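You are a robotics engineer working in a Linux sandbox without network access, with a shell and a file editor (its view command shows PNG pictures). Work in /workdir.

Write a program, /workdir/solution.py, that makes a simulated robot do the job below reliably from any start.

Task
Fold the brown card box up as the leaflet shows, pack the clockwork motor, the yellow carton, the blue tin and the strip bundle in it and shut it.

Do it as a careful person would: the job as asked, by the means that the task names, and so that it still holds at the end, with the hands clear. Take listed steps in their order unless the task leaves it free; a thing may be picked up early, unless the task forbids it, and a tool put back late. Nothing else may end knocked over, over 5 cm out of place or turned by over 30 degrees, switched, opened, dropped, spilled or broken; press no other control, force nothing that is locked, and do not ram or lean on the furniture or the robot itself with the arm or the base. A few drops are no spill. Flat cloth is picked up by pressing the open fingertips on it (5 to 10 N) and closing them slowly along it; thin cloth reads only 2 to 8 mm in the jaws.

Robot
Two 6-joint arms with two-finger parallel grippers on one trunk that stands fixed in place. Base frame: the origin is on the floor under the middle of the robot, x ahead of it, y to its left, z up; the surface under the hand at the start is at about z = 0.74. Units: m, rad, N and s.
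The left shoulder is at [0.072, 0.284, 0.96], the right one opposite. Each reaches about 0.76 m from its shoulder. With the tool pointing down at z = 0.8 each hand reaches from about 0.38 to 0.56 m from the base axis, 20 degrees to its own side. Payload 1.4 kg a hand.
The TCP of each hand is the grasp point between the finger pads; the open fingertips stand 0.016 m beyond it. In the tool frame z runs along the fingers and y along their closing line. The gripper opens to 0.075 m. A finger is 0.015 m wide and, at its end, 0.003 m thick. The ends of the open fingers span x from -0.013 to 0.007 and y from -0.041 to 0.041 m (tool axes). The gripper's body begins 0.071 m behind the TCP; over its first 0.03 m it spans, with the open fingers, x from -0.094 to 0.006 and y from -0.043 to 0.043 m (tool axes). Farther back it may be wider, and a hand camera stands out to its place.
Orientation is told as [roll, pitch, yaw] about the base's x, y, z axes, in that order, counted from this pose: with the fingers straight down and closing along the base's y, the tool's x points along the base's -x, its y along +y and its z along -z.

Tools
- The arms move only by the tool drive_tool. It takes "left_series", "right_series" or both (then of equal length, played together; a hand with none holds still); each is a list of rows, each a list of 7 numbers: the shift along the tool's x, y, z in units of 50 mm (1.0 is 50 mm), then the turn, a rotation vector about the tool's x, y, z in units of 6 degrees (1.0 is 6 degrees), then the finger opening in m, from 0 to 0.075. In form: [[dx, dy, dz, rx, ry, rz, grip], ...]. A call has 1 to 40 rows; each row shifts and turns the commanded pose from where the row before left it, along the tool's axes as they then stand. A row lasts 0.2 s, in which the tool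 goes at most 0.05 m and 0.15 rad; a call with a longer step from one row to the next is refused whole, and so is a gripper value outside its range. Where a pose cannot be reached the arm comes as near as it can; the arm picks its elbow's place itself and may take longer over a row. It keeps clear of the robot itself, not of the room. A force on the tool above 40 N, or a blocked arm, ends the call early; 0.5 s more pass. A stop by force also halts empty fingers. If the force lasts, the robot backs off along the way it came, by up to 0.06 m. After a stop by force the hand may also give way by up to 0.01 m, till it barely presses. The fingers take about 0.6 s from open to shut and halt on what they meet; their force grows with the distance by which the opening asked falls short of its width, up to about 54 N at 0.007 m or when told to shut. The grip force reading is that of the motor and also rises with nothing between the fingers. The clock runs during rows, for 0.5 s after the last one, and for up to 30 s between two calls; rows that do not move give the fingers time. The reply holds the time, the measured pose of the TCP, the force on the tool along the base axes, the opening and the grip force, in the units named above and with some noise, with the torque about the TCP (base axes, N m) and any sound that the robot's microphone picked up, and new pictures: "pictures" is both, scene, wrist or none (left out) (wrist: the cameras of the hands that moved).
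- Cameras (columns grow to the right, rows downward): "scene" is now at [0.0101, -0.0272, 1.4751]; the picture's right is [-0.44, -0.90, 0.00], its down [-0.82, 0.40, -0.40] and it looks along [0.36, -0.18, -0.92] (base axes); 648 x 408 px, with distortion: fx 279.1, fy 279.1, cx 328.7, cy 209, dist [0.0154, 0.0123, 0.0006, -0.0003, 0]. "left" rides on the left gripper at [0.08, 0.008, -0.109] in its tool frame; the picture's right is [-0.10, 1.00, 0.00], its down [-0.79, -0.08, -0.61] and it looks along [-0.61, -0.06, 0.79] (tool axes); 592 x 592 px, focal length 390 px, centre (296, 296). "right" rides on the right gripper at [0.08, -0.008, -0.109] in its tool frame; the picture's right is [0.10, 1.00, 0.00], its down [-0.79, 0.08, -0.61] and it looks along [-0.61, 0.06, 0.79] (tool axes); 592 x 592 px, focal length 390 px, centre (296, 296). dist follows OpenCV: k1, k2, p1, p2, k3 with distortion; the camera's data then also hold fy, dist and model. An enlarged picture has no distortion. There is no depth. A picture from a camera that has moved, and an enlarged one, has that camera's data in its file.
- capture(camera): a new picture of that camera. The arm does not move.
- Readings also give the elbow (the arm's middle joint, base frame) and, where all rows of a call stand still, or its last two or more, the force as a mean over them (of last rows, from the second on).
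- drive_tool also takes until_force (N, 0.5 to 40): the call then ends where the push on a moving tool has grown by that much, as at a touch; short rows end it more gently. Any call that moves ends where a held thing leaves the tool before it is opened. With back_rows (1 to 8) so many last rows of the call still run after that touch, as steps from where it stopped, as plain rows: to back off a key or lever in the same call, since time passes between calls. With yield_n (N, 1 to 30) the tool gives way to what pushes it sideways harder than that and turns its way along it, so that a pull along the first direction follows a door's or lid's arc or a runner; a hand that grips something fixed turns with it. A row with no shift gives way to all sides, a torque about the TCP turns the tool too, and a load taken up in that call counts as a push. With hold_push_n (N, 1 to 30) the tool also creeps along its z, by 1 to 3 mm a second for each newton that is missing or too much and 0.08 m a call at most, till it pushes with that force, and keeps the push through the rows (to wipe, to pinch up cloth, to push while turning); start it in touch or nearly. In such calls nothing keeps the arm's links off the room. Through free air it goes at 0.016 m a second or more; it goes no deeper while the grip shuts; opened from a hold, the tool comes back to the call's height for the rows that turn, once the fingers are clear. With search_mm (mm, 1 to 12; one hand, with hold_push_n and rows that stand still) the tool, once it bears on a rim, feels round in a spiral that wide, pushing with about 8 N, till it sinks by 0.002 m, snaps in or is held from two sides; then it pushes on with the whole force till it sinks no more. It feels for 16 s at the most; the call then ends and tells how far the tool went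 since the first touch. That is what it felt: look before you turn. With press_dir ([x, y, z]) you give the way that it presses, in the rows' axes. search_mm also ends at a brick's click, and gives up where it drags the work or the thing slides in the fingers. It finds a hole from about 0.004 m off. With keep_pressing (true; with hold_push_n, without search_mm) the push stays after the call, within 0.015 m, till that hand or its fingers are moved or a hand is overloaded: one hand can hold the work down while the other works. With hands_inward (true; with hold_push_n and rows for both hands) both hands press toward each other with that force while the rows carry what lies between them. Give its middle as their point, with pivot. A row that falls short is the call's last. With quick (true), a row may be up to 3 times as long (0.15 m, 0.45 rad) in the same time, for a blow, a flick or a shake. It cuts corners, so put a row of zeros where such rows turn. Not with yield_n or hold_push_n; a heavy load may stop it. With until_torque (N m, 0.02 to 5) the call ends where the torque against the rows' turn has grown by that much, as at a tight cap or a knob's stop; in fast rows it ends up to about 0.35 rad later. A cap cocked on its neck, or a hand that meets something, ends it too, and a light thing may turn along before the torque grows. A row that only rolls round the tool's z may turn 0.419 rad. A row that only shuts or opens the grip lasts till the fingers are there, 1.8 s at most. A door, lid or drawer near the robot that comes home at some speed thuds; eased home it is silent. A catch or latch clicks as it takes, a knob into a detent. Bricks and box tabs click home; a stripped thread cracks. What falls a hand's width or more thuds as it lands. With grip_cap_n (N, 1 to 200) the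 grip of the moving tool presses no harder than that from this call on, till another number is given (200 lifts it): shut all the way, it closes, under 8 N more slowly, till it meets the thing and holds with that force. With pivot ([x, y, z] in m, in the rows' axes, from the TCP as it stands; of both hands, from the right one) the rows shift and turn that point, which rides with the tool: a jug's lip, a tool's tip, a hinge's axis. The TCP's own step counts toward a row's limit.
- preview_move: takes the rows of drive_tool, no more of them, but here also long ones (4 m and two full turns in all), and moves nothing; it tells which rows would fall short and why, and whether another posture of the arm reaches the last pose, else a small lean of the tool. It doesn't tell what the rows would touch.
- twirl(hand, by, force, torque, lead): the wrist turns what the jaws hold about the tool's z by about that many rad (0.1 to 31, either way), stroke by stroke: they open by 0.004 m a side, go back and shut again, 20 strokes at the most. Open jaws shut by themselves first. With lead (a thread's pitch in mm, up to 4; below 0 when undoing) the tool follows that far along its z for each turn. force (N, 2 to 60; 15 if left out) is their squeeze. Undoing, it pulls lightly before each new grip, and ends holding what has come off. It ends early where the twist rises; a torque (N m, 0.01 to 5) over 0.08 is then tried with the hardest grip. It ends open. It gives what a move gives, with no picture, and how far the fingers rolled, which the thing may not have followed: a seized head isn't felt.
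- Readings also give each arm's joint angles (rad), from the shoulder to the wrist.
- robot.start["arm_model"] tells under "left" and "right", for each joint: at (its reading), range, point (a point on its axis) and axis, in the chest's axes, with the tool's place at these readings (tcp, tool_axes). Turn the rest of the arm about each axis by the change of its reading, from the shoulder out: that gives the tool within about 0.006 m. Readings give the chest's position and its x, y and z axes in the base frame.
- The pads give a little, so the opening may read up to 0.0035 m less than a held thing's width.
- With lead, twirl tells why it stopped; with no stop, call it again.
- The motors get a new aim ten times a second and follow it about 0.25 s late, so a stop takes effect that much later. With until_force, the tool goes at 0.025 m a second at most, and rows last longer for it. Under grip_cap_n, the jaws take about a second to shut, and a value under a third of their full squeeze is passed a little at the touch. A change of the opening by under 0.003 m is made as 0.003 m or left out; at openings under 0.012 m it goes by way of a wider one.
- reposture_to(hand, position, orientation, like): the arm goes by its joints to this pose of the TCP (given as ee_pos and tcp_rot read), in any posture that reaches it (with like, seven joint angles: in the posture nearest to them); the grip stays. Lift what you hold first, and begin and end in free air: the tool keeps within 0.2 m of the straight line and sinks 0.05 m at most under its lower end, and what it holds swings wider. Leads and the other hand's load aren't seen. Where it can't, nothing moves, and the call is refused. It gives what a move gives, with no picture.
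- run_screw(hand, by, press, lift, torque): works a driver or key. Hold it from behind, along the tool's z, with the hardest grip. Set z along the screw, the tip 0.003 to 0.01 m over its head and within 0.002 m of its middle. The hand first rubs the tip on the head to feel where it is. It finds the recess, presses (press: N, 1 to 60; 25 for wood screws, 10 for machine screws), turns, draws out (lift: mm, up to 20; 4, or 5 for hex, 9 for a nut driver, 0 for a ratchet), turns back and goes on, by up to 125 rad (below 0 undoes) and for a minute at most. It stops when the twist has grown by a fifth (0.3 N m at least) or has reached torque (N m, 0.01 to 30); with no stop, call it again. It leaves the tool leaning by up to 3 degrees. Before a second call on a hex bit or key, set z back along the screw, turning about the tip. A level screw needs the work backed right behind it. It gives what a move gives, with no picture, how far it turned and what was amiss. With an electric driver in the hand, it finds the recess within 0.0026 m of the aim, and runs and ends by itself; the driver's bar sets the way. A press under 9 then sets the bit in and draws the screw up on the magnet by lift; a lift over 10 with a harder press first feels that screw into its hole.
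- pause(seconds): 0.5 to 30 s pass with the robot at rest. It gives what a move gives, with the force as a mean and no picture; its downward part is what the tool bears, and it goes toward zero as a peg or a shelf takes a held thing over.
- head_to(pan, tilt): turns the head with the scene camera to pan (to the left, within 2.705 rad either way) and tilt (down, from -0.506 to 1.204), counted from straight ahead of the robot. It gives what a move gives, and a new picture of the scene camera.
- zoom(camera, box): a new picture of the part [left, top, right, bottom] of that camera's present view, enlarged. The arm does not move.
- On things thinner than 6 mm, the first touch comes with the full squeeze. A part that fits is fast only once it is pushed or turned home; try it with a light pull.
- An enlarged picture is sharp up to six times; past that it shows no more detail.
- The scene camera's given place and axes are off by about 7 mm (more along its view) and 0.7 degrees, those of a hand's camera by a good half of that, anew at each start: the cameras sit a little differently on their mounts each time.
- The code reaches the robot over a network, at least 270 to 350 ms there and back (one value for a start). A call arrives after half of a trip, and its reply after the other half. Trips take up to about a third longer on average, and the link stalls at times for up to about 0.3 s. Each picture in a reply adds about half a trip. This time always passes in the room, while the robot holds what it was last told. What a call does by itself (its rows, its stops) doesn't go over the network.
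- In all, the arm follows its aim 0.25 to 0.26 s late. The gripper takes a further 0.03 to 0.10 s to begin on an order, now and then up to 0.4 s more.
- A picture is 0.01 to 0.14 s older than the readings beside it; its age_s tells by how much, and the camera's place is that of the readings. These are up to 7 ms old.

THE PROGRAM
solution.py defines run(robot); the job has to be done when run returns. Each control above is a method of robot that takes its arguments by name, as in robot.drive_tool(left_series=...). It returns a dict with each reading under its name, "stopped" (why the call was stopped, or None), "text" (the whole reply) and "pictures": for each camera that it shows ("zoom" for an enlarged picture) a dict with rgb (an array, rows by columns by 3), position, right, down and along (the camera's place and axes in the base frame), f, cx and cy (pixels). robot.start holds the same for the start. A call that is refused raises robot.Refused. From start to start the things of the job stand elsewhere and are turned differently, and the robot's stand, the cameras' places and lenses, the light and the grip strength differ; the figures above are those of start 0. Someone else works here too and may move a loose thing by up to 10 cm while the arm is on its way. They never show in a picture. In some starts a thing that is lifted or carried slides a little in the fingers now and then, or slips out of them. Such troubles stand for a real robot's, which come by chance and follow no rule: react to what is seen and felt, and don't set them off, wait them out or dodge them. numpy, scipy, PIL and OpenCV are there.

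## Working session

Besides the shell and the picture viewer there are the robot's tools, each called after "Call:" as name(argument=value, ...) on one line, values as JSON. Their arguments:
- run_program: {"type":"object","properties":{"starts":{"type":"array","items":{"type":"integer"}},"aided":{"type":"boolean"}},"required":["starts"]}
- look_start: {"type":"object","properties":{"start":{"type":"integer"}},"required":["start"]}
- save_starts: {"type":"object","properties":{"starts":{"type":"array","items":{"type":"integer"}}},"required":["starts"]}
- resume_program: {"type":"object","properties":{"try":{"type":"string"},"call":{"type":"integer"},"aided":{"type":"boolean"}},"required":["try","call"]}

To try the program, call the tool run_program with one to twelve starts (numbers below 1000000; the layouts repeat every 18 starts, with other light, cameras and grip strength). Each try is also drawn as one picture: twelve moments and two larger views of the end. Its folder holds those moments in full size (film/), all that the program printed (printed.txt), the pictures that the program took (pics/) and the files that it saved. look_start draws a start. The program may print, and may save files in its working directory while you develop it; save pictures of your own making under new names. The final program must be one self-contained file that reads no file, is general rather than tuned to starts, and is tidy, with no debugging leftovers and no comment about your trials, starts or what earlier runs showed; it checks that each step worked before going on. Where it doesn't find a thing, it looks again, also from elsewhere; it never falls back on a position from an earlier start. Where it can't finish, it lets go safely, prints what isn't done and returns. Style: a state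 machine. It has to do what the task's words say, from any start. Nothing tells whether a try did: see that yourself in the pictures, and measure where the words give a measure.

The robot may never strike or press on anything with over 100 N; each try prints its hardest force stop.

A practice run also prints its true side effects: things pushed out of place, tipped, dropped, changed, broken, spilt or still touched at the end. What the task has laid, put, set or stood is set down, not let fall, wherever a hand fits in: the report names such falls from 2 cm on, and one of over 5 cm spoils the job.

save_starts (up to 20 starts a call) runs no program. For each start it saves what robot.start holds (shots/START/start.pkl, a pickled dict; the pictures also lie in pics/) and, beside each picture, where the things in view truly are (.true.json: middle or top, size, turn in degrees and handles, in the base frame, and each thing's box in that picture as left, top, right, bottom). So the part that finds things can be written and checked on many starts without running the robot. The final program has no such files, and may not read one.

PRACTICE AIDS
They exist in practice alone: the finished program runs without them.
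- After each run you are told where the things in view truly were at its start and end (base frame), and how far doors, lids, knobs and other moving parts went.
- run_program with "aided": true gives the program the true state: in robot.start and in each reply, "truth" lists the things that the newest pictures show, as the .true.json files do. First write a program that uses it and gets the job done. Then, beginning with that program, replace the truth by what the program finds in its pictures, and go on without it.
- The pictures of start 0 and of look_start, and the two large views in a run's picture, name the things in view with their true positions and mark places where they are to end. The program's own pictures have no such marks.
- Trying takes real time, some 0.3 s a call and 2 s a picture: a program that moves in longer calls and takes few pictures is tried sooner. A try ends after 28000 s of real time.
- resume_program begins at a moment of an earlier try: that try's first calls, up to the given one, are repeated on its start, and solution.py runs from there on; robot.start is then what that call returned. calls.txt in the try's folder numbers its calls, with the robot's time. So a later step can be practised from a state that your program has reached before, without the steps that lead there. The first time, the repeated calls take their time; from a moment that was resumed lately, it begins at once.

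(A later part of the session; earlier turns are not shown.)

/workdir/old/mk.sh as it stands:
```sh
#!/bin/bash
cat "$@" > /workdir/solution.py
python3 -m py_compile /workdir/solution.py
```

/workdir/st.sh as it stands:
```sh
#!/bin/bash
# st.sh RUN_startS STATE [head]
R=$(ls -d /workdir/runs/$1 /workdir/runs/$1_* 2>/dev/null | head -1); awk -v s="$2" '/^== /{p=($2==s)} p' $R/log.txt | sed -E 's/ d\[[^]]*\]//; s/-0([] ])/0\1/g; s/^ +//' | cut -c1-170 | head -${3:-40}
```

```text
truly, at the start (base frame, m): brown card box middle [0.35, -0.035, 0.741], turned -172.0 degrees; clockwork motor middle [0.425, -0.527, 0.751], turned 76.0 degrees; brown card box inside top [0.35, -0.037, 0.743], turned -172.0 degrees; yellow carton middle [0.348, 0.237, 0.751], turned -16.0 degrees; blue tin middle [0.436, 0.315, 0.751], turned 154.0 degrees; strip bundle middle [0.287, -0.477, 0.748], turned 47.0 degrees; brown card box wall top middle [0.33, 0.104, 0.741], turned to -0.0 degrees (shut 90.0, open 0.0); brown card box front wall middle [0.335, 0.073, 0.741], turned to -0.0 degrees (shut 90.0, open 0.0); brown card box inner wall middle [0.326, 0.134, 0.741], turned to -0.0 degrees (shut 90.0, open 0.0); brown card box lid middle [0.379, -0.247, 0.741], turned to 0.0 degrees (shut 90.0, open 0.0); brown card box lid flap middle [0.392, -0.345, 0.741], turned to 0.0 degrees (shut 90.0, open 0.0); brown card box right lid wing middle [0.272, -0.265, 0.741], turned to 0.0 degrees (shut 90.0, open 0.0); brown card box right front ear middle [0.217, 0.055, 0.741], turned to -0.0 degrees (shut 90.0, open 0.0); brown card box left front ear middle [0.453, 0.088, 0.741], turned to -0.0 degrees (shut 90.0, open 0.0); brown card box back wall middle [0.364, -0.144, 0.741], turned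 to -0.0 degrees (shut 90.0, open 0.0); brown card box left lid wing middle [0.486, -0.235, 0.741], turned to 0.0 degrees (shut 90.0, open 0.0)
truly, at the end (base frame, m): brown card box middle [0.434, 0.048, 0.741], turned 171.0 degrees; blue tin middle [0.47, 0.076, 0.754], turned -57.0 degrees; brown card box wall top middle [0.446, 0.126, 0.797], turned to 86.7 degrees (shut 90.0, open 0.0); brown card box front wall middle [0.447, 0.129, 0.769], turned to 89.5 degrees (shut 90.0, open 0.0); brown card box inner wall middle [0.446, 0.122, 0.77], turned to 92.5 degrees (shut 90.0, open 0.0); brown card box lid flap middle [0.445, 0.117, 0.768], turned to 85.6 degrees (shut 90.0, open 0.0); brown card box right side middle [0.343, 0.063, 0.769], turned to 89.7 degrees (shut 90.0, open 0.0); brown card box right lid wing middle [0.348, 0.058, 0.772], turned to 91.8 degrees (shut 90.0, open 0.0); brown card box lid middle [0.432, 0.041, 0.794], turned to 94.2 degrees (shut 90.0, open 0.0)
truly, parts that move: brown card box wall top turns from 90 (shut) to 0 (open) degrees: -0 at the start, -0.1 to 96.9 on the way, 86.7 at the end; brown card box front wall turns from 90 (shut) to 0 (open) degrees: -0 at the start, -0 to 90.6 on the way, 89.5 at the end; brown card box inner wall turns from 90 (shut) to 0 (open) degrees: -0 at the start, -0 to 102 on the way, 92.5 at the end; brown card box lid turns from 90 (shut) to 0 (open) degrees: 0 at the start, -1.4 to 94.3 on the way, 94.2 at the end; brown card box lid flap turns from 90 (shut) to 0 (open) degrees: 0 at the start, -20.5 to 134.3 on the way, 85.6 at the end; brown card box right lid wing turns from 90 (shut) to 0 (open) degrees: 0 at the start, 0 to 154.2 on the way, 91.8 at the end; brown card box right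 front ear turns from 90 (shut) to 0 (open) degrees: -0 at the start, -28.1 to 151.8 on the way, 89.6 at the end; brown card box left front ear turns from 90 (shut) to 0 (open) degrees: -0 at the start, -27.9 to 160.5 on the way, 89.6 at the end
The box is folded, packed and shut.

start 100: the program ran to its end; ended at 1331 s after 571 calls; force stops 0; side effects: none; picture: runs/092_start100/film.png
truly, at the start (base frame, m): brown card box middle [0.378, -0.038, 0.741], turned 150.0 degrees; clockwork motor middle [0.601, -0.448, 0.751], turned 62.0 degrees; brown card box inside top [0.377, -0.04, 0.743], turned 150.0 degrees; yellow carton middle [0.556, 0.203, 0.751], turned 27.0 degrees; blue tin middle [0.401, 0.221, 0.751], turned 126.0 degrees; strip bundle middle [0.484, -0.512, 0.748], turned -113.0 degrees; brown card box right side middle [0.274, 0.021, 0.741], turned to 0.0 degrees (shut 90.0, open 0.0); brown card box lid middle [0.273, -0.224, 0.741], turned to -0.0 degrees (shut 90.0, open 0.0); brown card box right front ear middle [0.328, 0.114, 0.741], turned to -0.0 degrees (shut 90.0, open 0.0); brown card box left lid wing middle [0.365, -0.28, 0.741], turned to 0.0 degrees (shut 90.0, open 0.0); brown card box right back ear middle [0.221, -0.073, 0.741], turned to 0.0 degrees (shut 90.0, open 0.0); brown card box back wall middle [0.324, -0.133, 0.741], turned to -0.0 degrees (shut 90.0, open 0.0); brown card box lid flap middle [0.224, -0.31, 0.741], turned to 0.0 degrees (shut 90.0, open 0.0); brown card box left back ear middle [0.428, -0.19, 0.741], turned to 0.0 degrees (shut 90.0, open 0.0); brown card box front wall middle [0.432, 0.057, 0.741], turned to -0.0 degrees (shut 90.0, open 0.0); brown card box right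 lid wing middle [0.177, -0.173, 0.741], turned to 0.0 degrees (shut 90.0, open 0.0)
truly, at the end (base frame, m): blue tin middle [0.474, 0.079, 0.754], turned -110.0 degrees; brown card box wall top middle [0.455, 0.13, 0.797], turned to 83.9 degrees (shut 90.0, open 0.0); brown card box front wall middle [0.456, 0.133, 0.769], turned to 89.5 degrees (shut 90.0, open 0.0); brown card box inner wall middle [0.454, 0.126, 0.77], turned to 95.3 degrees (shut 90.0, open 0.0); brown card box lid flap middle [0.453, 0.121, 0.767], turned to 85.2 degrees (shut 90.0, open 0.0); brown card box right side middle [0.347, 0.076, 0.769], turned to 89.7 degrees (shut 90.0, open 0.0); brown card box right lid wing middle [0.351, 0.07, 0.772], turned to 91.6 degrees (shut 90.0, open 0.0); brown card box lid middle [0.434, 0.047, 0.793], turned to 94.6 degrees (shut 90.0, open 0.0)
truly, parts that move: brown card box right side turns from 90 (shut) to 0 (open) degrees: 0 at the start, -0.1 to 147 on the way, 89.7 at the end; brown card box lid turns from 90 (shut) to 0 (open) degrees: -0 at the start, -1.5 to 94.6 on the way, 94.6 at the end; brown card box right front ear turns from 90 (shut) to 0 (open) degrees: -0 at the start, -27.9 to 152.2 on the way, 89.6 at the end; brown card box left lid wing turns from 90 (shut) to 0 (open) degrees: 0 at the start, 0 to 156 on the way, 92.8 at the end; brown card box right back ear turns from 90 (shut) to 0 (open) degrees: 0 at the start, -27.9 to 157.3 on the way, 90 at the end; brown card box back wall turns from 90 (shut) to 0 (open) degrees: -0 at the start, -0 to 90.5 on the way, 87.9 at the end; brown card box lid flap turns from 90 (shut) to 0 (open) degrees: 0 at the start, -20.8 to 134.2 on the way, 85.2 at the end; brown card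 box left back ear turns from 90 (shut) to 0 (open) degrees: 0 at the start, -28.8 to 162.7 on the way, 90 at the end
raise the back wall: the jaws did not get the card
raise the back wall: the jaws did not get the card
pack the clockwork motor: a move was cut short: stopped in row 12 (right hand): the held thing left the tool; the commanded pose is now the measured one
The box is folded, packed and shut.

start 103: the program ran to its end; ended at 1454 s after 606 calls; force stops 0; side effects: none; picture: runs/092_start103/film.png
truly, at the start (base frame, m): brown card box middle [0.294, 0.02, 0.741], turned -167.0 degrees; clockwork motor middle [0.274, -0.438, 0.751], turned -30.0 degrees; brown card box inside top [0.294, 0.019, 0.743], turned -167.0 degrees; yellow carton middle [0.433, 0.264, 0.751], turned -171.0 degrees; blue tin middle [0.311, 0.328, 0.751], turned 4.0 degrees; brown card box lid flap middle [0.366, -0.284, 0.741], turned to 0.0 degrees (shut 90.0, open 0.0); brown card box lid middle [0.343, -0.187, 0.741], turned to 0.0 degrees (shut 90.0, open 0.0); brown card box front wall middle [0.268, 0.127, 0.741], turned to -0.0 degrees (shut 90.0, open 0.0); brown card box right side middle [0.178, -0.007, 0.741], turned to 0.0 degrees (shut 90.0, open 0.0); brown card box wall top middle [0.261, 0.157, 0.741], turned to -0.0 degrees (shut 90.0, open 0.0); brown card box left lid wing middle [0.449, -0.165, 0.741], turned to 0.0 degrees (shut 90.0, open 0.0); brown card box back wall middle [0.319, -0.086, 0.741], turned to -0.0 degrees (shut 90.0, open 0.0); brown card box right lid wing middle [0.239, -0.216, 0.741], turned to 0.0 degrees (shut 90.0, open 0.0); brown card box left side middle [0.41, 0.048, 0.741], turned to 0.0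 degrees (shut 90.0, open 0.0); brown card box inner wall middle [0.254, 0.186, 0.741], turned to -0.0 degrees (shut 90.0, open 0.0); brown card box right back ear middle [0.203, -0.112, 0.741], turned to 0.0 degrees (shut 90.0, open 0.0)
truly, at the end (base frame, m): brown card box middle [0.411, 0.041, 0.741], turned 175.0 degrees; clockwork motor middle [0.371, 0.008, 0.754], turned -5.0 degrees; blue tin middle [0.447, 0.068, 0.754], turned 53.0 degrees; strip bundle middle [0.383, 0.061, 0.749], turned 135.0 degrees; brown card box wall top middle [0.418, 0.12, 0.797], turned to 83.7 degrees (shut 90.0, open 0.0); brown card box front wall middle [0.418, 0.123, 0.769], turned to 89.5 degrees (shut 90.0, open 0.0); brown card box inner wall middle [0.417, 0.116, 0.77], turned to 95.5 degrees (shut 90.0, open 0.0); brown card box lid flap middle [0.417, 0.111, 0.767], turned to 85.2 degrees (shut 90.0, open 0.0); brown card box right side middle [0.32, 0.05, 0.769], turned to 91.1 degrees (shut 90.0, open 0.0); brown card box right lid wing middle [0.324, 0.045, 0.772], turned to 91.8 degrees (shut 90.0, open 0.0); brown card box lid middle [0.41, 0.034, 0.793], turned to 94.6 degrees (shut 90.0, open 0.0)
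truly, parts that move: brown card box lid flap turns from 90 (shut) to 0 (open) degrees: 0 at the start, -22.2 to 133.8 on the way, 85.2 at the end; brown card box lid turns from 90 (shut) to 0 (open) degrees: 0 at the start, -2.5 to 94.6 on the way, 94.6 at the end; brown card box front wall turns from 90 (shut) to 0 (open) degrees: -0 at the start, -0.8 to 90.6 on the way, 89.5 at the end; brown card box right side turns from 90 (shut) to 0 (open) degrees: 0 at the start, 0 to 147.7 on the way, 91.1 at the end; brown card box wall top turns from 90 (shut) to 0 (open) degrees: -0 at the start, -0 to 97.4 on the way, 83.7 at the end; brown card box left lid wing turns from 90 (shut) to 0 (open) degrees: 0 at the start, 0 to 156.1 on the way, 92.8 at the end; brown card box back wall turns from 90 (shut) to 0 (open) degrees: -0 at the start, -0 to 90.5 on the way, 87.9 at the end; brown card box right lid wing turns from 90 (shut) to 0 (open) degrees: 0 at the start, 0 to 154.1 on the way, 91.8 at the end
pack the clockwork motor: a move was cut short: stopped in row 6 (right hand): the held thing left the tool; the commanded pose is now the measured one
pack the strip bundle: the thing has met something on its way down
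pack the strip bundle: the thing has met something on its way down
pack the strip bundle: a move was cut short: stopped in row 13 (right hand): the held thing left the tool; the commanded pose is now the measured one
The box is folded, packed and shut.

start 104: the program ran to its end; ended at 1207 s after 529 calls; force stops 0; side effects: none; picture: runs/092_start104/film.png
truly, at the start (base frame, m): brown card box middle [0.501, -0.092, 0.741], turned 151.0 degrees; brown card box inside top [0.5, -0.093, 0.743], turned 151.0 degrees; yellow carton middle [0.641, 0.14, 0.751], turned 89.0 degrees; blue tin middle [0.492, 0.21, 0.751], turned -102.0 degrees; strip bundle middle [0.483, -0.524, 0.748], turned 1.0 degrees; brown card box right lid wing middle [0.301, -0.228, 0.741], turned to 0.0 degrees (shut 90.0, open 0.0); brown card box right front ear middle [0.45, 0.06, 0.741], turned to -0.0 degrees (shut 90.0, open 0.0); brown card box right side middle [0.397, -0.033, 0.741], turned to 0.0 degrees (shut 90.0, open 0.0); brown card box lid middle [0.397, -0.278, 0.741], turned to 0.0 degrees (shut 90.0, open 0.0); brown card box right back ear middle [0.345, -0.127, 0.741], turned to 0.0 degrees (shut 90.0, open 0.0); brown card box lid flap middle [0.348, -0.364, 0.741], turned to 0.0 degrees (shut 90.0, open 0.0); brown card box back wall middle [0.448, -0.187, 0.741], turned to -0.0 degrees (shut 90.0, open 0.0); brown card box left lid wing middle [0.489, -0.334, 0.741], turned to 0.0 degrees (shut 90.0, open 0.0); brown card box front wall middle [0.555, 0.004, 0.741], turned to -0.0 degrees (shut 90.0, open 0.0); brown card box wall top middle [0.57, 0.031, 0.741], turned to -0.0 degrees (shut 90.0, open 0.0); brown card box inner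 wall middle [0.585, 0.057, 0.741], turned to -0.0 degrees (shut 90.0, open 0.0)
truly, at the end (base frame, m): brown card box middle [0.432, 0.042, 0.741], turned 171.0 degrees; clockwork motor middle [0.392, 0.017, 0.754], turned 173.0 degrees; blue tin middle [0.472, 0.072, 0.754], turned 177.0 degrees; strip bundle middle [0.405, 0.07, 0.751], turned 151.0 degrees; brown card box wall top middle [0.445, 0.12, 0.797], turned to 84.4 degrees (shut 90.0, open 0.0); brown card box front wall middle [0.445, 0.123, 0.769], turned to 89.5 degrees (shut 90.0, open 0.0); brown card box inner wall middle [0.444, 0.116, 0.77], turned to 94.9 degrees (shut 90.0, open 0.0); brown card box lid flap middle [0.444, 0.112, 0.767], turned to 85.3 degrees (shut 90.0, open 0.0); brown card box right side middle [0.342, 0.057, 0.769], turned to 89.7 degrees (shut 90.0, open 0.0); brown card box right lid wing middle [0.346, 0.052, 0.772], turned to 91.5 degrees (shut 90.0, open 0.0); brown card box lid middle [0.431, 0.035, 0.793], turned to 94.5 degrees (shut 90.0, open 0.0); brown card box right back ear middle [0.358, -0.025, 0.769], turned to 90.6 degrees (shut 90.0, open 0.0); brown card box left lid wing middle [0.517, 0.024, 0.772], turned to 92.4 degrees (shut 90.0, open 0.0); brown card box left side middle [0.523, 0.028, 0.769], turned to 89.7 degrees (shut 90.0, open 0.0); brown card box back wall middle [0.419, -0.039, 0.769], turned to 87.9 degrees (shut 90.0, open 0.0)
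truly, parts that move: brown card box right lid wing turns from 90 (shut) to 0 (open) degrees: 0 at the start, 0 to 153.7 on the way, 91.5 at the end; brown card box right front ear turns from 90 (shut) to 0 (open) degrees: -0 at the start, -27.9 to 152.1 on the way, 89.6 at the end; brown card box right side turns from 90 (shut) to 0 (open) degrees: 0 at the start, 0 to 147 on the way, 89.7 at the end; brown card box lid turns from 90 (shut) to 0 (open) degrees: 0 at the start, -0.6 to 94.5 on the way, 94.5 at the end; brown card box right back ear turns from 90 (shut) to 0 (open) degrees: 0 at the start, -27.9 to 163.9 on the way, 90.6 at the end; brown card box lid flap turns from 90 (shut) to 0 (open) degrees: 0 at the start, -17.4 to 134.1 on the way, 85.3 at the end; brown card box back wall turns from 90 (shut) to 0 (open) degrees: -0 at the start, -0 to 90.6 on the way, 87.9 at the end; brown card box left lid wing turns from 90 (shut) to 0 (open) degrees: 0 at the start, -0.7 to 155.2 on the way, 92.4 at the end
The box is folded, packed and shut.

start 106: the program ran to its end; ended at 1255 s after 544 calls; force stops 0; side effects: none; picture: runs/092_start106/film.png
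truly, at the start (base frame, m): brown card box middle [0.267, -0.003, 0.741], turned -161.0 degrees; clockwork motor middle [0.311, -0.465, 0.751], turned -18.0 degrees; brown card box inside top [0.267, -0.004, 0.743], turned -161.0 degrees; yellow carton middle [0.507, 0.234, 0.751], turned -34.0 degrees; blue tin middle [0.284, 0.292, 0.751], turned 38.0 degrees; strip bundle middle [0.198, -0.368, 0.748], turned -123.0 degrees; brown card box front wall middle [0.23, 0.1, 0.741], turned to -0.0 degrees (shut 90.0, open 0.0); brown card box wall top middle [0.22, 0.129, 0.741], turned to -0.0 degrees (shut 90.0, open 0.0); brown card box lid middle [0.338, -0.204, 0.741], turned to 0.0 degrees (shut 90.0, open 0.0); brown card box left side middle [0.379, 0.037, 0.741], turned to 0.0 degrees (shut 90.0, open 0.0); brown card box left front ear middle [0.343, 0.138, 0.741], turned to -0.0 degrees (shut 90.0, open 0.0); brown card box inner wall middle [0.21, 0.158, 0.741], turned to -0.0 degrees (shut 90.0, open 0.0); brown card box left lid wing middle [0.441, -0.171, 0.741], turned to 0.0 degrees (shut 90.0, open 0.0); brown card box lid flap middle [0.371, -0.298, 0.741], turned to 0.0 degrees (shut 90.0, open 0.0); brown card box right side middle [0.154, -0.042, 0.741], turned to 0.0 degrees (shut 90.0, open 0.0); brown card box back wall middle [0.303, -0.106, 0.741], turned to -0.0 degrees (shut 90.0, open 0.0)
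truly, at the end (base frame, m): brown card box middle [0.431, 0.043, 0.741], turned 171.0 degrees; blue tin middle [0.468, 0.071, 0.754], turned -168.0 degrees; brown card box wall top middle [0.444, 0.121, 0.797], turned to 85.8 degrees (shut 90.0, open 0.0); brown card box front wall middle [0.445, 0.124, 0.769], turned to 89.5 degrees (shut 90.0, open 0.0); brown card box inner wall middle [0.443, 0.117, 0.77], turned to 93.4 degrees (shut 90.0, open 0.0); brown card box lid flap middle [0.443, 0.113, 0.767], turned to 85.2 degrees (shut 90.0, open 0.0); brown card box right side middle [0.341, 0.058, 0.769], turned to 89.7 degrees (shut 90.0, open 0.0); brown card box right lid wing middle [0.345, 0.053, 0.772], turned to 91.5 degrees (shut 90.0, open 0.0); brown card box lid middle [0.43, 0.037, 0.793], turned to 94.6 degrees (shut 90.0, open 0.0)
truly, parts that move: brown card box front wall turns from 90 (shut) to 0 (open) degrees: -0 at the start, -0 to 90.6 on the way, 89.5 at the end; brown card box wall top turns from 90 (shut) to 0 (open) degrees: -0 at the start, -0.1 to 97.2 on the way, 85.8 at the end; brown card box lid turns from 90 (shut) to 0 (open) degrees: 0 at the start, 0 to 94.6 on the way, 94.6 at the end; brown card box left side turns from 90 (shut) to 0 (open) degrees: 0 at the start, 0 to 147.4 on the way, 89.7 at the end; brown card box left front ear turns from 90 (shut) to 0 (open) degrees: -0 at the start, -29.3 to 159.2 on the way, 89.6 at the end; brown card box inner wall turns from 90 (shut) to 0 (open) degrees: -0 at the start, -0 to 108.8 on the way, 93.4 at the end; brown card box left lid wing turns from 90 (shut) to 0 (open) degrees: 0 at the start, 0 to 156 on the way, 92.8 at the end; brown card box lid flap turns from 90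 (shut) to 0 (open) degrees: 0 at the start, -21.9 to 133.4 on the way, 85.2 at the end
The box is folded, packed and shut.

start 107: the program ran to its end; ended at 1216 s after 505 calls; force stops 0; side effects: none; picture: runs/092_start107/film.png
truly, at the start (base frame, m): brown card box middle [0.355, -0.109, 0.741], turned -173.0 degrees; clockwork motor middle [0.417, -0.52, 0.751], turned -170.0 degrees; brown card box inside top [0.356, -0.111, 0.743], turned -173.0 degrees; yellow carton middle [0.272, 0.186, 0.751], turned 138.0 degrees; blue tin middle [0.462, 0.231, 0.751], turned -73.0 degrees; strip bundle middle [0.245, -0.503, 0.748], turned 33.0 degrees; brown card box lid middle [0.383, -0.321, 0.741], turned to 0.0 degrees (shut 90.0, open 0.0); brown card box right front ear middle [0.224, -0.018, 0.741], turned to -0.0 degrees (shut 90.0, open 0.0); brown card box front wall middle [0.341, -0.001, 0.741], turned to -0.0 degrees (shut 90.0, open 0.0); brown card box wall top middle [0.338, 0.03, 0.741], turned to -0.0 degrees (shut 90.0, open 0.0); brown card box right lid wing middle [0.276, -0.338, 0.741], turned to 0.0 degrees (shut 90.0, open 0.0); brown card box inner wall middle [0.334, 0.06, 0.741], turned to -0.0 degrees (shut 90.0, open 0.0); brown card box lid flap middle [0.395, -0.419, 0.741], turned to 0.0 degrees (shut 90.0, open 0.0); brown card box back wall middle [0.369, -0.218, 0.741], turned to -0.0 degrees (shut 90.0, open 0.0); brown card box right side middle [0.237, -0.124, 0.741], turned to -0.0 degrees (shut 90.0, open 0.0); brown card box left lid wing middle [0.49, -0.31, 0.741], turned to 0.0 degrees (shut 90.0, open 0.0)
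truly, at the end (base frame, m): brown card box middle [0.431, 0.043, 0.741], turned 171.0 degrees; blue tin middle [0.405, 0.08, 0.754], turned 42.0 degrees; brown card box wall top middle [0.444, 0.121, 0.797], turned to 83.5 degrees (shut 90.0, open 0.0); brown card box front wall middle [0.445, 0.124, 0.769], turned to 89.5 degrees (shut 90.0, open 0.0); brown card box inner wall middle [0.444, 0.117, 0.77], turned to 95.7 degrees (shut 90.0, open 0.0); brown card box lid flap middle [0.443, 0.113, 0.767], turned to 85.4 degrees (shut 90.0, open 0.0); brown card box right side middle [0.341, 0.058, 0.769], turned to 89.7 degrees (shut 90.0, open 0.0); brown card box right lid wing middle [0.346, 0.053, 0.772], turned to 91.8 degrees (shut 90.0, open 0.0); brown card box lid middle [0.43, 0.036, 0.793], turned to 94.4 degrees (shut 90.0, open 0.0)
truly, parts that move: brown card box lid turns from 90 (shut) to 0 (open) degrees: 0 at the start, -1.5 to 94.4 on the way, 94.4 at the end; brown card box right front ear turns from 90 (shut) to 0 (open) degrees: -0 at the start, -39 to 154 on the way, 89.6 at the end; brown card box front wall turns from 90 (shut) to 0 (open) degrees: -0 at the start, -0 to 90.5 on the way, 89.5 at the end; brown card box wall top turns from 90 (shut) to 0 (open) degrees: -0 at the start, -0.1 to 97.2 on the way, 83.5 at the end; brown card box right lid wing turns from 90 (shut) to 0 (open) degrees: 0 at the start, 0 to 154.1 on the way, 91.8 at the end; brown card box inner wall turns from 90 (shut) to 0 (open) degrees: -0 at the start, -0 to 109.5 on the way, 95.7 at the end; brown card box lid flap turns from 90 (shut) to 0 (open) degrees: 0 at the start, -21.1 to 133.4 on the way, 85.4 at the end; brown card box back wall turns from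 90 (shut) to 0 (open) degrees: -0 at the start, -0 to 90.5 on the way, 87.9 at the end
The box is folded, packed and shut.
```

```bash
cd /workdir && cp -r prog prog_092 2>/dev/null; wc -l prog/*.py; cat mk.sh; ./st.sh 092_start100 13 80
```

```text
   165 prog/1_kin.py
    97 prog/2_box.py
   285 prog/3_see.py
   123 prog/4_fit.py
   265 prog/5_arm.py
   268 prog/6_plan.py
   892 prog/7_steps.py
   111 prog/8_run.py
   162 prog/dev.py
  2368 total
#!/bin/bash
# mk.sh final | mk.sh UNTIL [RUNNO_start STATE_NO]
cd /workdir; cat prog/[1-8]_*.py > solution.py
if [ "$1" != final ]; then cat prog/dev.py >> solution.py; [ -f extra.py ] && cat extra.py >> solution.py; echo "UNTIL = $1" >> solution.py
if [ -n "$2" ]; then R=$(ls -d runs/$2*); echo "STATE = '$(cat $R/state_$(printf %02d $3).txt)'" >> solution.py; echo "$(basename $R) $(grep "^== $3 " $R/log.txt)"; else echo "STATE = None" >> solution.py; fi; fi
python3 -m py_compile solution.py
== 13 raise the back wall call 285 t676
look 286 [419. -53. 175.] BW0 LID-1 m0 | 1 -1 0 BW0 LID-0
choose make_room [15] 58 0.1s
choose arrange [15] 58 0.1s
choose arrange [15] 65 0.0s
~ 287 l[14 -78 112]e[1 0 3]F[0 0 -1]o49.7 | 1 -1 0 
. 288 l[13 -77 76]e[1 1 1]F[0 0 0]o49.7 | 1 -1 0 
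. 290 l[13 -75 25]e[1 3 3]F[0 0 -1]o49.7 | 1 -1 0 
. 291 l[14 -76 24]e[1 3 3]F[0 0 -1]o8.7 | 1 0 0 
. 292 l[11 -75 25]e[-2 3 4]F[-1 0 -17]o8.7 | 1 0 0 
look 293 [419. -53. 175.]  m0 | 1 0 0 
~ 294 r[2 325 92]e[2 -1 0]F[0 0 0]o40.0 | 1 0 0 
. 295 r[-3 327 14]e[-3 1 1]F[0 0 -1]o40.0 | 1 0 0 
. 296 r[-2 328 3]e[-2 1 -2]F[0 0 -1]o40.0 | 1 0 0 
. 297 r[-2 327 1]e[-2 1 0]F[0 0 -1]o40.0 | 1 -1 0 
. 298 r[-2 328 1]e[-2 2 4]F[0 0 -3]o40.0 | 1 -1 0 
bias right 2.9
. 299 r[-2 316 2]e[-2 2 2]F[0 -5 -2]o40.3 | 1 -1 0 
. 300 r[1 239 151]e[1 -21 -7]F[0 -2 1]o40.0 | 1 -1 0 LID30 FL4
. 301 r[-3 330 31]e[2 3 0]F[0 -1 0]o65.8 | 1 -1 0 LID9 FL1
. 302 r[4 269 122]e[1 1 -5]F[0 0 1]o2.1 | 1 -1 0/1 LID23 FL-1
. 303 r[6 115 226]e[3 10 0]F[-1 -2 1]o2.1 | 1 0 0/2 FL-14
. 304 r[5 135 204]e[2 3 9]F[-1 -1 -4]o2.1 | 1 0 0 LID51 FL3
. 305 r[5 228 228]e[2 1 -4]F[0 0 1]o49.5 | 1 0 0 LID23 FL1
~ 306 r[53 392 285]e[-3 -1 -5]F[1 0 3]o49.5 | 1 0 0 BW26
s r 4 1 -5 -> 0 1 -3
. 308 l[14 -77 97]e[2 1 -5]F[0 0 2]o34.7 | 1 0 0 
~ 309 l[121 -394 290]e[-2 2 0]F[0 0 0]o34.7 | 1 0 0 
s l 2 -2 0 -> 1 0 -0
look 311 [419. -54. 174.] BW36 LID12 m0 | 0 0 1 BW26 LID23
choose make_room [15] 59 0.2s
choose arrange [15] 59 0.1s
choose arrange [15] 66 0.0s
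~ 312 l[14 -79 111]e[2 -1 2]F[0 0 -1]o49.7 | 0 0 1 
. 313 l[12 -77 77]e[-1 1 3]F[0 0 -1]o49.7 | 0 0 1 
. 315 l[12 -77 23]e[-1 1 2]F[0 0 -1]o49.7 | 0 0 1 
. 316 l[11 -77 23]e[-2 1 1]F[0 0 0]o8.7 | 0 -1 1 
. 317 l[10 -76 23]e[-3 2 2]F[0 0 -16]o8.7 | 0 -1 1 
look 318 [418. -53. 174.]  m0 | -1 0 2 
~ 319 r[-2 327 97]e[-2 0 5]F[0 0 -2]o40.6 | -1 0 1 
. 320 r[-1 327 15]e[-1 1 2]F[0 0 -1]o40.6 | -1 0 1 
. 321 r[0 327 5]e[0 1 0]F[0 0 -1]o40.6 | -1 0 1 
. 322 r[0 327 3]e[0 1 2]F[0 0 -2]o40.6 | -1 0 1 
. 323 r[0 327 3]e[0 1 6]F[0 0 -5]o40.6 | -1 0 1 
bias right 2.7
. 324 r[-1 307 3]e[-1 -7 3]F[0 -3 -2]o40.7 | -1 0 1 
. 325 r[1 232 152]e[1 -28 -6]F[0 0 1]o40.6 | -1 0 1 LID29
. 326 r[-5 328 31]e[-1 1 0]F[0 0 0]o66.3 | -1 0 1 LID23
. 327 r[3 268 128]e[0 0 0]F[0 0 0] | -1 0 1 
!FAIL raise the back wall the jaws did not get the card
. 328 l[13 -77 17]e[4 -2 -6]F[0 0 2]o29.0 r[3 267 127]e[0 0 -1]F[0 0 0] | 2 -8 2 WT87
choose withdraw [0.06, 0.02, 0] 96 0.0s
. 329 l[25 -76 97]e[-1 -1 -4]F[0 0 1]o29.0 | 2 -8 2 
~ 330 l[130 -393 291]e[-3 -1 1]F[0 0 0]o29.0 | 2 -8 2 
s l 3 1 1 -> 1 1 0
choose withdraw [0.06, 0.02, 0] 41 0.0s
. 332 r[19 312 180]e[1 -2 -2]F[0 1 1] | 2 -8 2 
~ 333 r[46 394 290]e[2 -1 0]F[0 0 0] | 2 -8 2 
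s r -2 1 0 -> -2 1 -1
look 335 [416. -45. 174.] BW36 LID12 m0 | -1 0 1 BW26 LID23
choose make_room [15] 57 0.2s
choose arrange [15] 57 0.2s
choose arrange [15] 63 0.0s
~ 336 l[13 -79 108]e[0 -1 -2]F[0 0 1]o51.2 | -1 0 1 
. 337 l[11 -77 76]e[-2 1 2]F[0 0 -1]o51.2 | -1 0 1 
. 339 l[12 -78 25]e[-1 0 3]F[0 0 -1]o51.2 | -1 0 1 
. 340 l[11 -79 24]e[-1 -1 3]F[0 0 -1]o8.7 | 0 -2 1 
. 341 l[9 -76 26]e[-3 2 4]F[-1 0 -17]o8.7 | 0 -2 1 
look 342 [416. -43. 174.]  m0 | 0 0 2 
~ 343 r[-1 327 93]e[-1 0 0]F[0 0 0]o39.6 | 0 0 2 
. 344 r[-1 325 13]e[-1 -2 0]F[0 0 0]o39.6 | 0 0 2 
. 345 r[2 325 3]e[2 -1 -2]F[0 0 0]o39.6 | 0 0 2 
. 346 r[2 325 2]e[2 -1 2]F[0 0 -2]o39.6 | 0 0 2 
. 347 r[2 326 2]e[2 0 6]F[0 0 -4]o39.5 | 0 0 2 
bias right 2.3
. 348 r[-1 310 3]e[-1 -4 3]F[0 -3 -2]o39.9 | 0 0 2 
. 349 r[3 231 152]e[3 -29 -6]F[0 0 2]o39.6 | 0 0 2 LID29
. 350 r[-4 328 32]e[1 1 1]F[0 -1 0]o65.7 | 0 0 2 LID23
. 351 r[4 267 126]e[1 0 -2]F[0 1 1] | 0 0 2 
!FAIL raise the back wall the jaws did not get the card
```

```bash
cd /workdir && ./st.sh 092_start103 21 120
```

```text
== 21 pack the strip bundle call 491 t1170
look 492 [408.  35. 175.] BW10 LID2 m0 | 1 -2 0 LID10
seen head bundle 179 508 126 s0.28 err 3 3 -8
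!pack right [ 186. -455.  121.] (180, 24, -16, -22.5) to 30 -20 160 spare 6/6 room -3 -1 2.2s
~ 495 r[165 525 80]e[-2 1 1]F[1 0 -1]o46.0 | 1 -2 0 
seen hand bundle 182 518 135 s0.91 err 0 -7 1
. 497 r[167 532 11]e[-1 1 2]F[1 0 -1]o46.0 | 1 -2 0 
. 498 r[168 531 10]e[0 0 0]F[0 0 0]o12.5 | 1 -2 0 
. 499 r[164 534 73]e[-4 3 -7]F[0 0 3]o12.7 | 1 -2 0 
~ 500 r[52 -25 93]e[3 2 -4]F[0 0 1]o12.7 | 1 -2 0 
. 501 r[41 -32 51]e[-8 -5 26]F[-4 -2 -7]o12.7 | 1 -2 0 NS91
. 502 r[39 -33 52]e[-10 -7 42]F[-7 -5 -13]o12.7 | 1 -2 0 
. 503 r[50 -23 91]e[1 4 -6]F[1 0 1]o12.7 | 2 -2 0 
. 504 r[50 -23 91]e[1 3 -7]F[1 0 1]o12.7 | 2 -2 0 
~ 505 r[163 534 92]e[-5 2 -3]F[1 0 0]o12.7 | 2 -2 0 
. 506 r[165 534 21]e[-3 2 -1]F[1 0 0]o12.7 | 2 -2 0 
. 507 r[168 533 10]e[0 1 2]F[0 0 -2]o12.7 | 2 -2 0 
. 508 r[168 533 10]e[0 1 0]F[0 0 0]o22.6 | 2 -2 0 
. 509 r[168 529 98]e[0 -2 -1]F[0 0 1]o22.6 | 2 -2 0 
!FAIL pack the strip bundle the thing has met something on its way down
. 510 l[105 -317 290]e[0 0 0]F[0 0 0]o74.9 r[168 530 98]e[0 0 0]F[0 0 0]o42.6 | 2 -2 0 
choose withdraw [0.03, 0.02, 0] 15 0.0s
. 511 r[155 533 143]e[1 1 -2]F[-1 0 1]o42.6 | 2 -2 0 
~ 512 r[37 480 289]e[1 0 -1]F[0 0 0]o42.6 | 2 -2 0 
s r -1 0 -1 -> -1 -1 -0
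look 514 [408.  35. 175.] BW10 LID2 m0 | 2 -2 0 LID10
seen head bundle 181 510 126 s0.26 err 6 7 -16
!pack right [ 184. -457.  121.] (180, 24, -16, -22.5) to 30 -20 160 spare 6/6 room -6 -1 2.4s
~ 517 r[169 525 80]e[-1 -1 1]F[0 0 0]o45.8 | 2 -2 0 
seen hand bundle 187 523 144 s0.89 err -1 -6 2
!pack right [ 177. -470.  139.] (180, 32, -16, -22.5) to 30 -26 150 spare 8/8 room -1 -2 1.2s
~ 519 r[170 534 79]e[-1 -1 -1]F[0 0 0]o45.8 | 2 -2 0 
seen hand bundle 185 524 142 s0.92 err 1 -7 0
. 521 r[169 536 12]e[1 0 1]F[0 0 0]o45.8 | 2 -2 0 
. 522 r[169 535 11]e[0 -1 1]F[0 0 0]o12.5 | 2 -2 0 
. 523 r[165 537 75]e[-4 1 -6]F[0 0 2]o12.5 | 2 -2 0 
~ 524 r[52 -35 94]e[5 1 -5]F[-1 0 1]o12.5 | 2 -2 0 
. 525 r[45 -39 58]e[-3 -3 33]F[-5 -2 -8]o12.5 | 2 -2 0 
. 526 r[42 -43 61]e[-6 -7 49]F[-7 -3 -12]o12.5 | -2 -5 -1 
. 527 r[49 -32 90]e[1 4 -8]F[1 0 2]o12.5 | -1 -4 -1 
. 528 r[49 -32 90]e[2 4 -8]F[1 0 1]o12.5 | -1 -4 -1 
~ 529 r[165 537 93]e[-4 1 -3]F[1 0 1]o12.5 | -1 -4 -1 
. 530 r[166 538 19]e[-3 2 -4]F[0 0 1]o12.5 | -1 -4 -1 
. 531 r[167 537 11]e[-2 1 3]F[1 0 -2]o12.5 | -1 -4 -1 
. 532 r[170 535 11]e[1 -1 0]F[0 0 0]o22.6 | -1 -4 -1 
. 533 r[169 533 99]e[0 -2 -2]F[-1 0 1]o22.6 | -1 -4 -1 
!FAIL pack the strip bundle the thing has met something on its way down
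. 534 l[105 -317 290]e[0 0 0]F[0 0 0]o74.9 r[170 534 98]e[1 0 0]F[0 0 0]o42.6 | -1 -4 -1 
choose withdraw [0.03, 0.02, 0] 7 0.0s
. 535 r[154 536 140]e[2 0 -3]F[-2 0 2]o42.6 | -1 -4 -1 
~ 536 r[39 478 289]e[2 -2 -1]F[0 0 0]o42.6 | -1 -4 -1 
s r -2 2 -1 -> 0 1 -1
look 538 [412.  37. 175.] BW6 LID6 m0 | 2 -3 0 LID10
seen head bundle 187 518 137 s0.29 err 3 6 -13
!pack right [ 179. -463.  132.] (180, 24, -16, -22.5) to 30 -17 160 spare 6/5 room -4 1 1.7s
~ 541 r[172 533 81]e[-1 1 1]F[1 0 -1]o45.5 | 2 -3 0 
seen hand bundle 190 532 151 s0.88 err -1 -7 0
!pack right [ 175. -476.  146.] (180, 32, -16, -22.5) to 30 -17 160 spare 6/5 room 1 -1 1.6s
~ 543 r[173 540 80]e[0 -2 -1]F[0 0 0]o45.5 | 2 -3 0 
seen hand bundle 190 531 151 s0.92 err -1 -6 0
. 545 r[174 540 12]e[2 -1 1]F[0 0 0]o45.5 | 2 -3 0 
. 546 r[172 540 12]e[0 -1 2]F[0 0 -1]o12.5 | 2 -3 0 
. 547 r[170 541 75]e[-2 1 -6]F[-1 0 2]o12.5 | 2 -3 0 
stop ['right'] stopped in row 13 (right hand): the held thing left the tool
~ 548 r[1 416 157]e[0 0 0]F[0 0 0] | 2 -3 0 
# heard: thud
# stopped in row 13 (right hand): the held thing left the tool; the commanded pose is now the measured one
. 549 r[1 417 156]e[0 0 0]F[0 0 0] | 2 -3 0 
!FAIL pack the strip bundle a move was cut short: stopped in row 13 (right hand): the held thing left the tool; the commanded pose is now the measured one
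. 550 l[109 -315 290]e[0 0 0]F[0 0 0]o74.9 r[1 417 156]e[0 0 0]F[0 0 0] | 2 -3 0 
choose withdraw [0.03, 0.02, 0] 19 0.0s
. 551 r[-1 406 201]e[1 2 -2]F[0 -1 1] | 2 -3 0 
~ 552 r[39 481 289]e[0 -1 -1]F[0 0 0] | 2 -3 0 
s r 0 1 -1 -> 0 0 -1
look 554 [412.  37. 175.] BW7 LID6 m0 | 2 -3 0 LID10
seen head bundle 45 467 34 s1.01 err 0 4 0
!pack right [ 324. -425.   28.] (0, 8, 0, 0) to 33 -23 140 spare 7/6 room 61 1 4.6s
~ 557 r[48 470 76]e[0 0 2]F[0 0 -1]o45.0 | 2 -3 0 
seen hand bundle 42 473 35 s0.99 err 3 -1 1
. 559 r[44 474 6]e[-1 -1 1]F[0 0 -1]o45.0 | 2 -3 0 
. 560 r[45 475 4]e[1 0 0]F[0 0 0]o16.6 | 2 -3 0 
. 561 r[46 474 70]e[1 -1 -4]F[0 0 2]o16.6 | 2 -3 0 
~ 562 r[35 -22 89]e[-1 3 -3]F[0 0 1]o16.6 | 2 -3 0 
. 563 r[36 -24 17]e[0 2 -2]F[0 0 0]o16.6 | 2 -3 0 
. 564 r[36 -23 8]e[0 2 2]F[0 -1 -2]o16.6 | 2 -3 0 
. 565 r[36 -24 7]e[0 1 0]F[0 0 0]o22.6 | 2 -3 0 
. 566 r[37 -23 93]e[1 2 -4]F[0 0 1]o22.6 | 2 -3 0 
~ 567 r[37 482 290]e[-1 0 0]F[0 0 0]o22.6 | 2 -3 0 
s r 1 -1 0 -> 1 -1 -1
look 569 [412.  37. 175.] BW7 LID6 m0 | 2 -3 0 LID10
seen head bundle 32 -23 139 s0.88 err -1 4 -2
```

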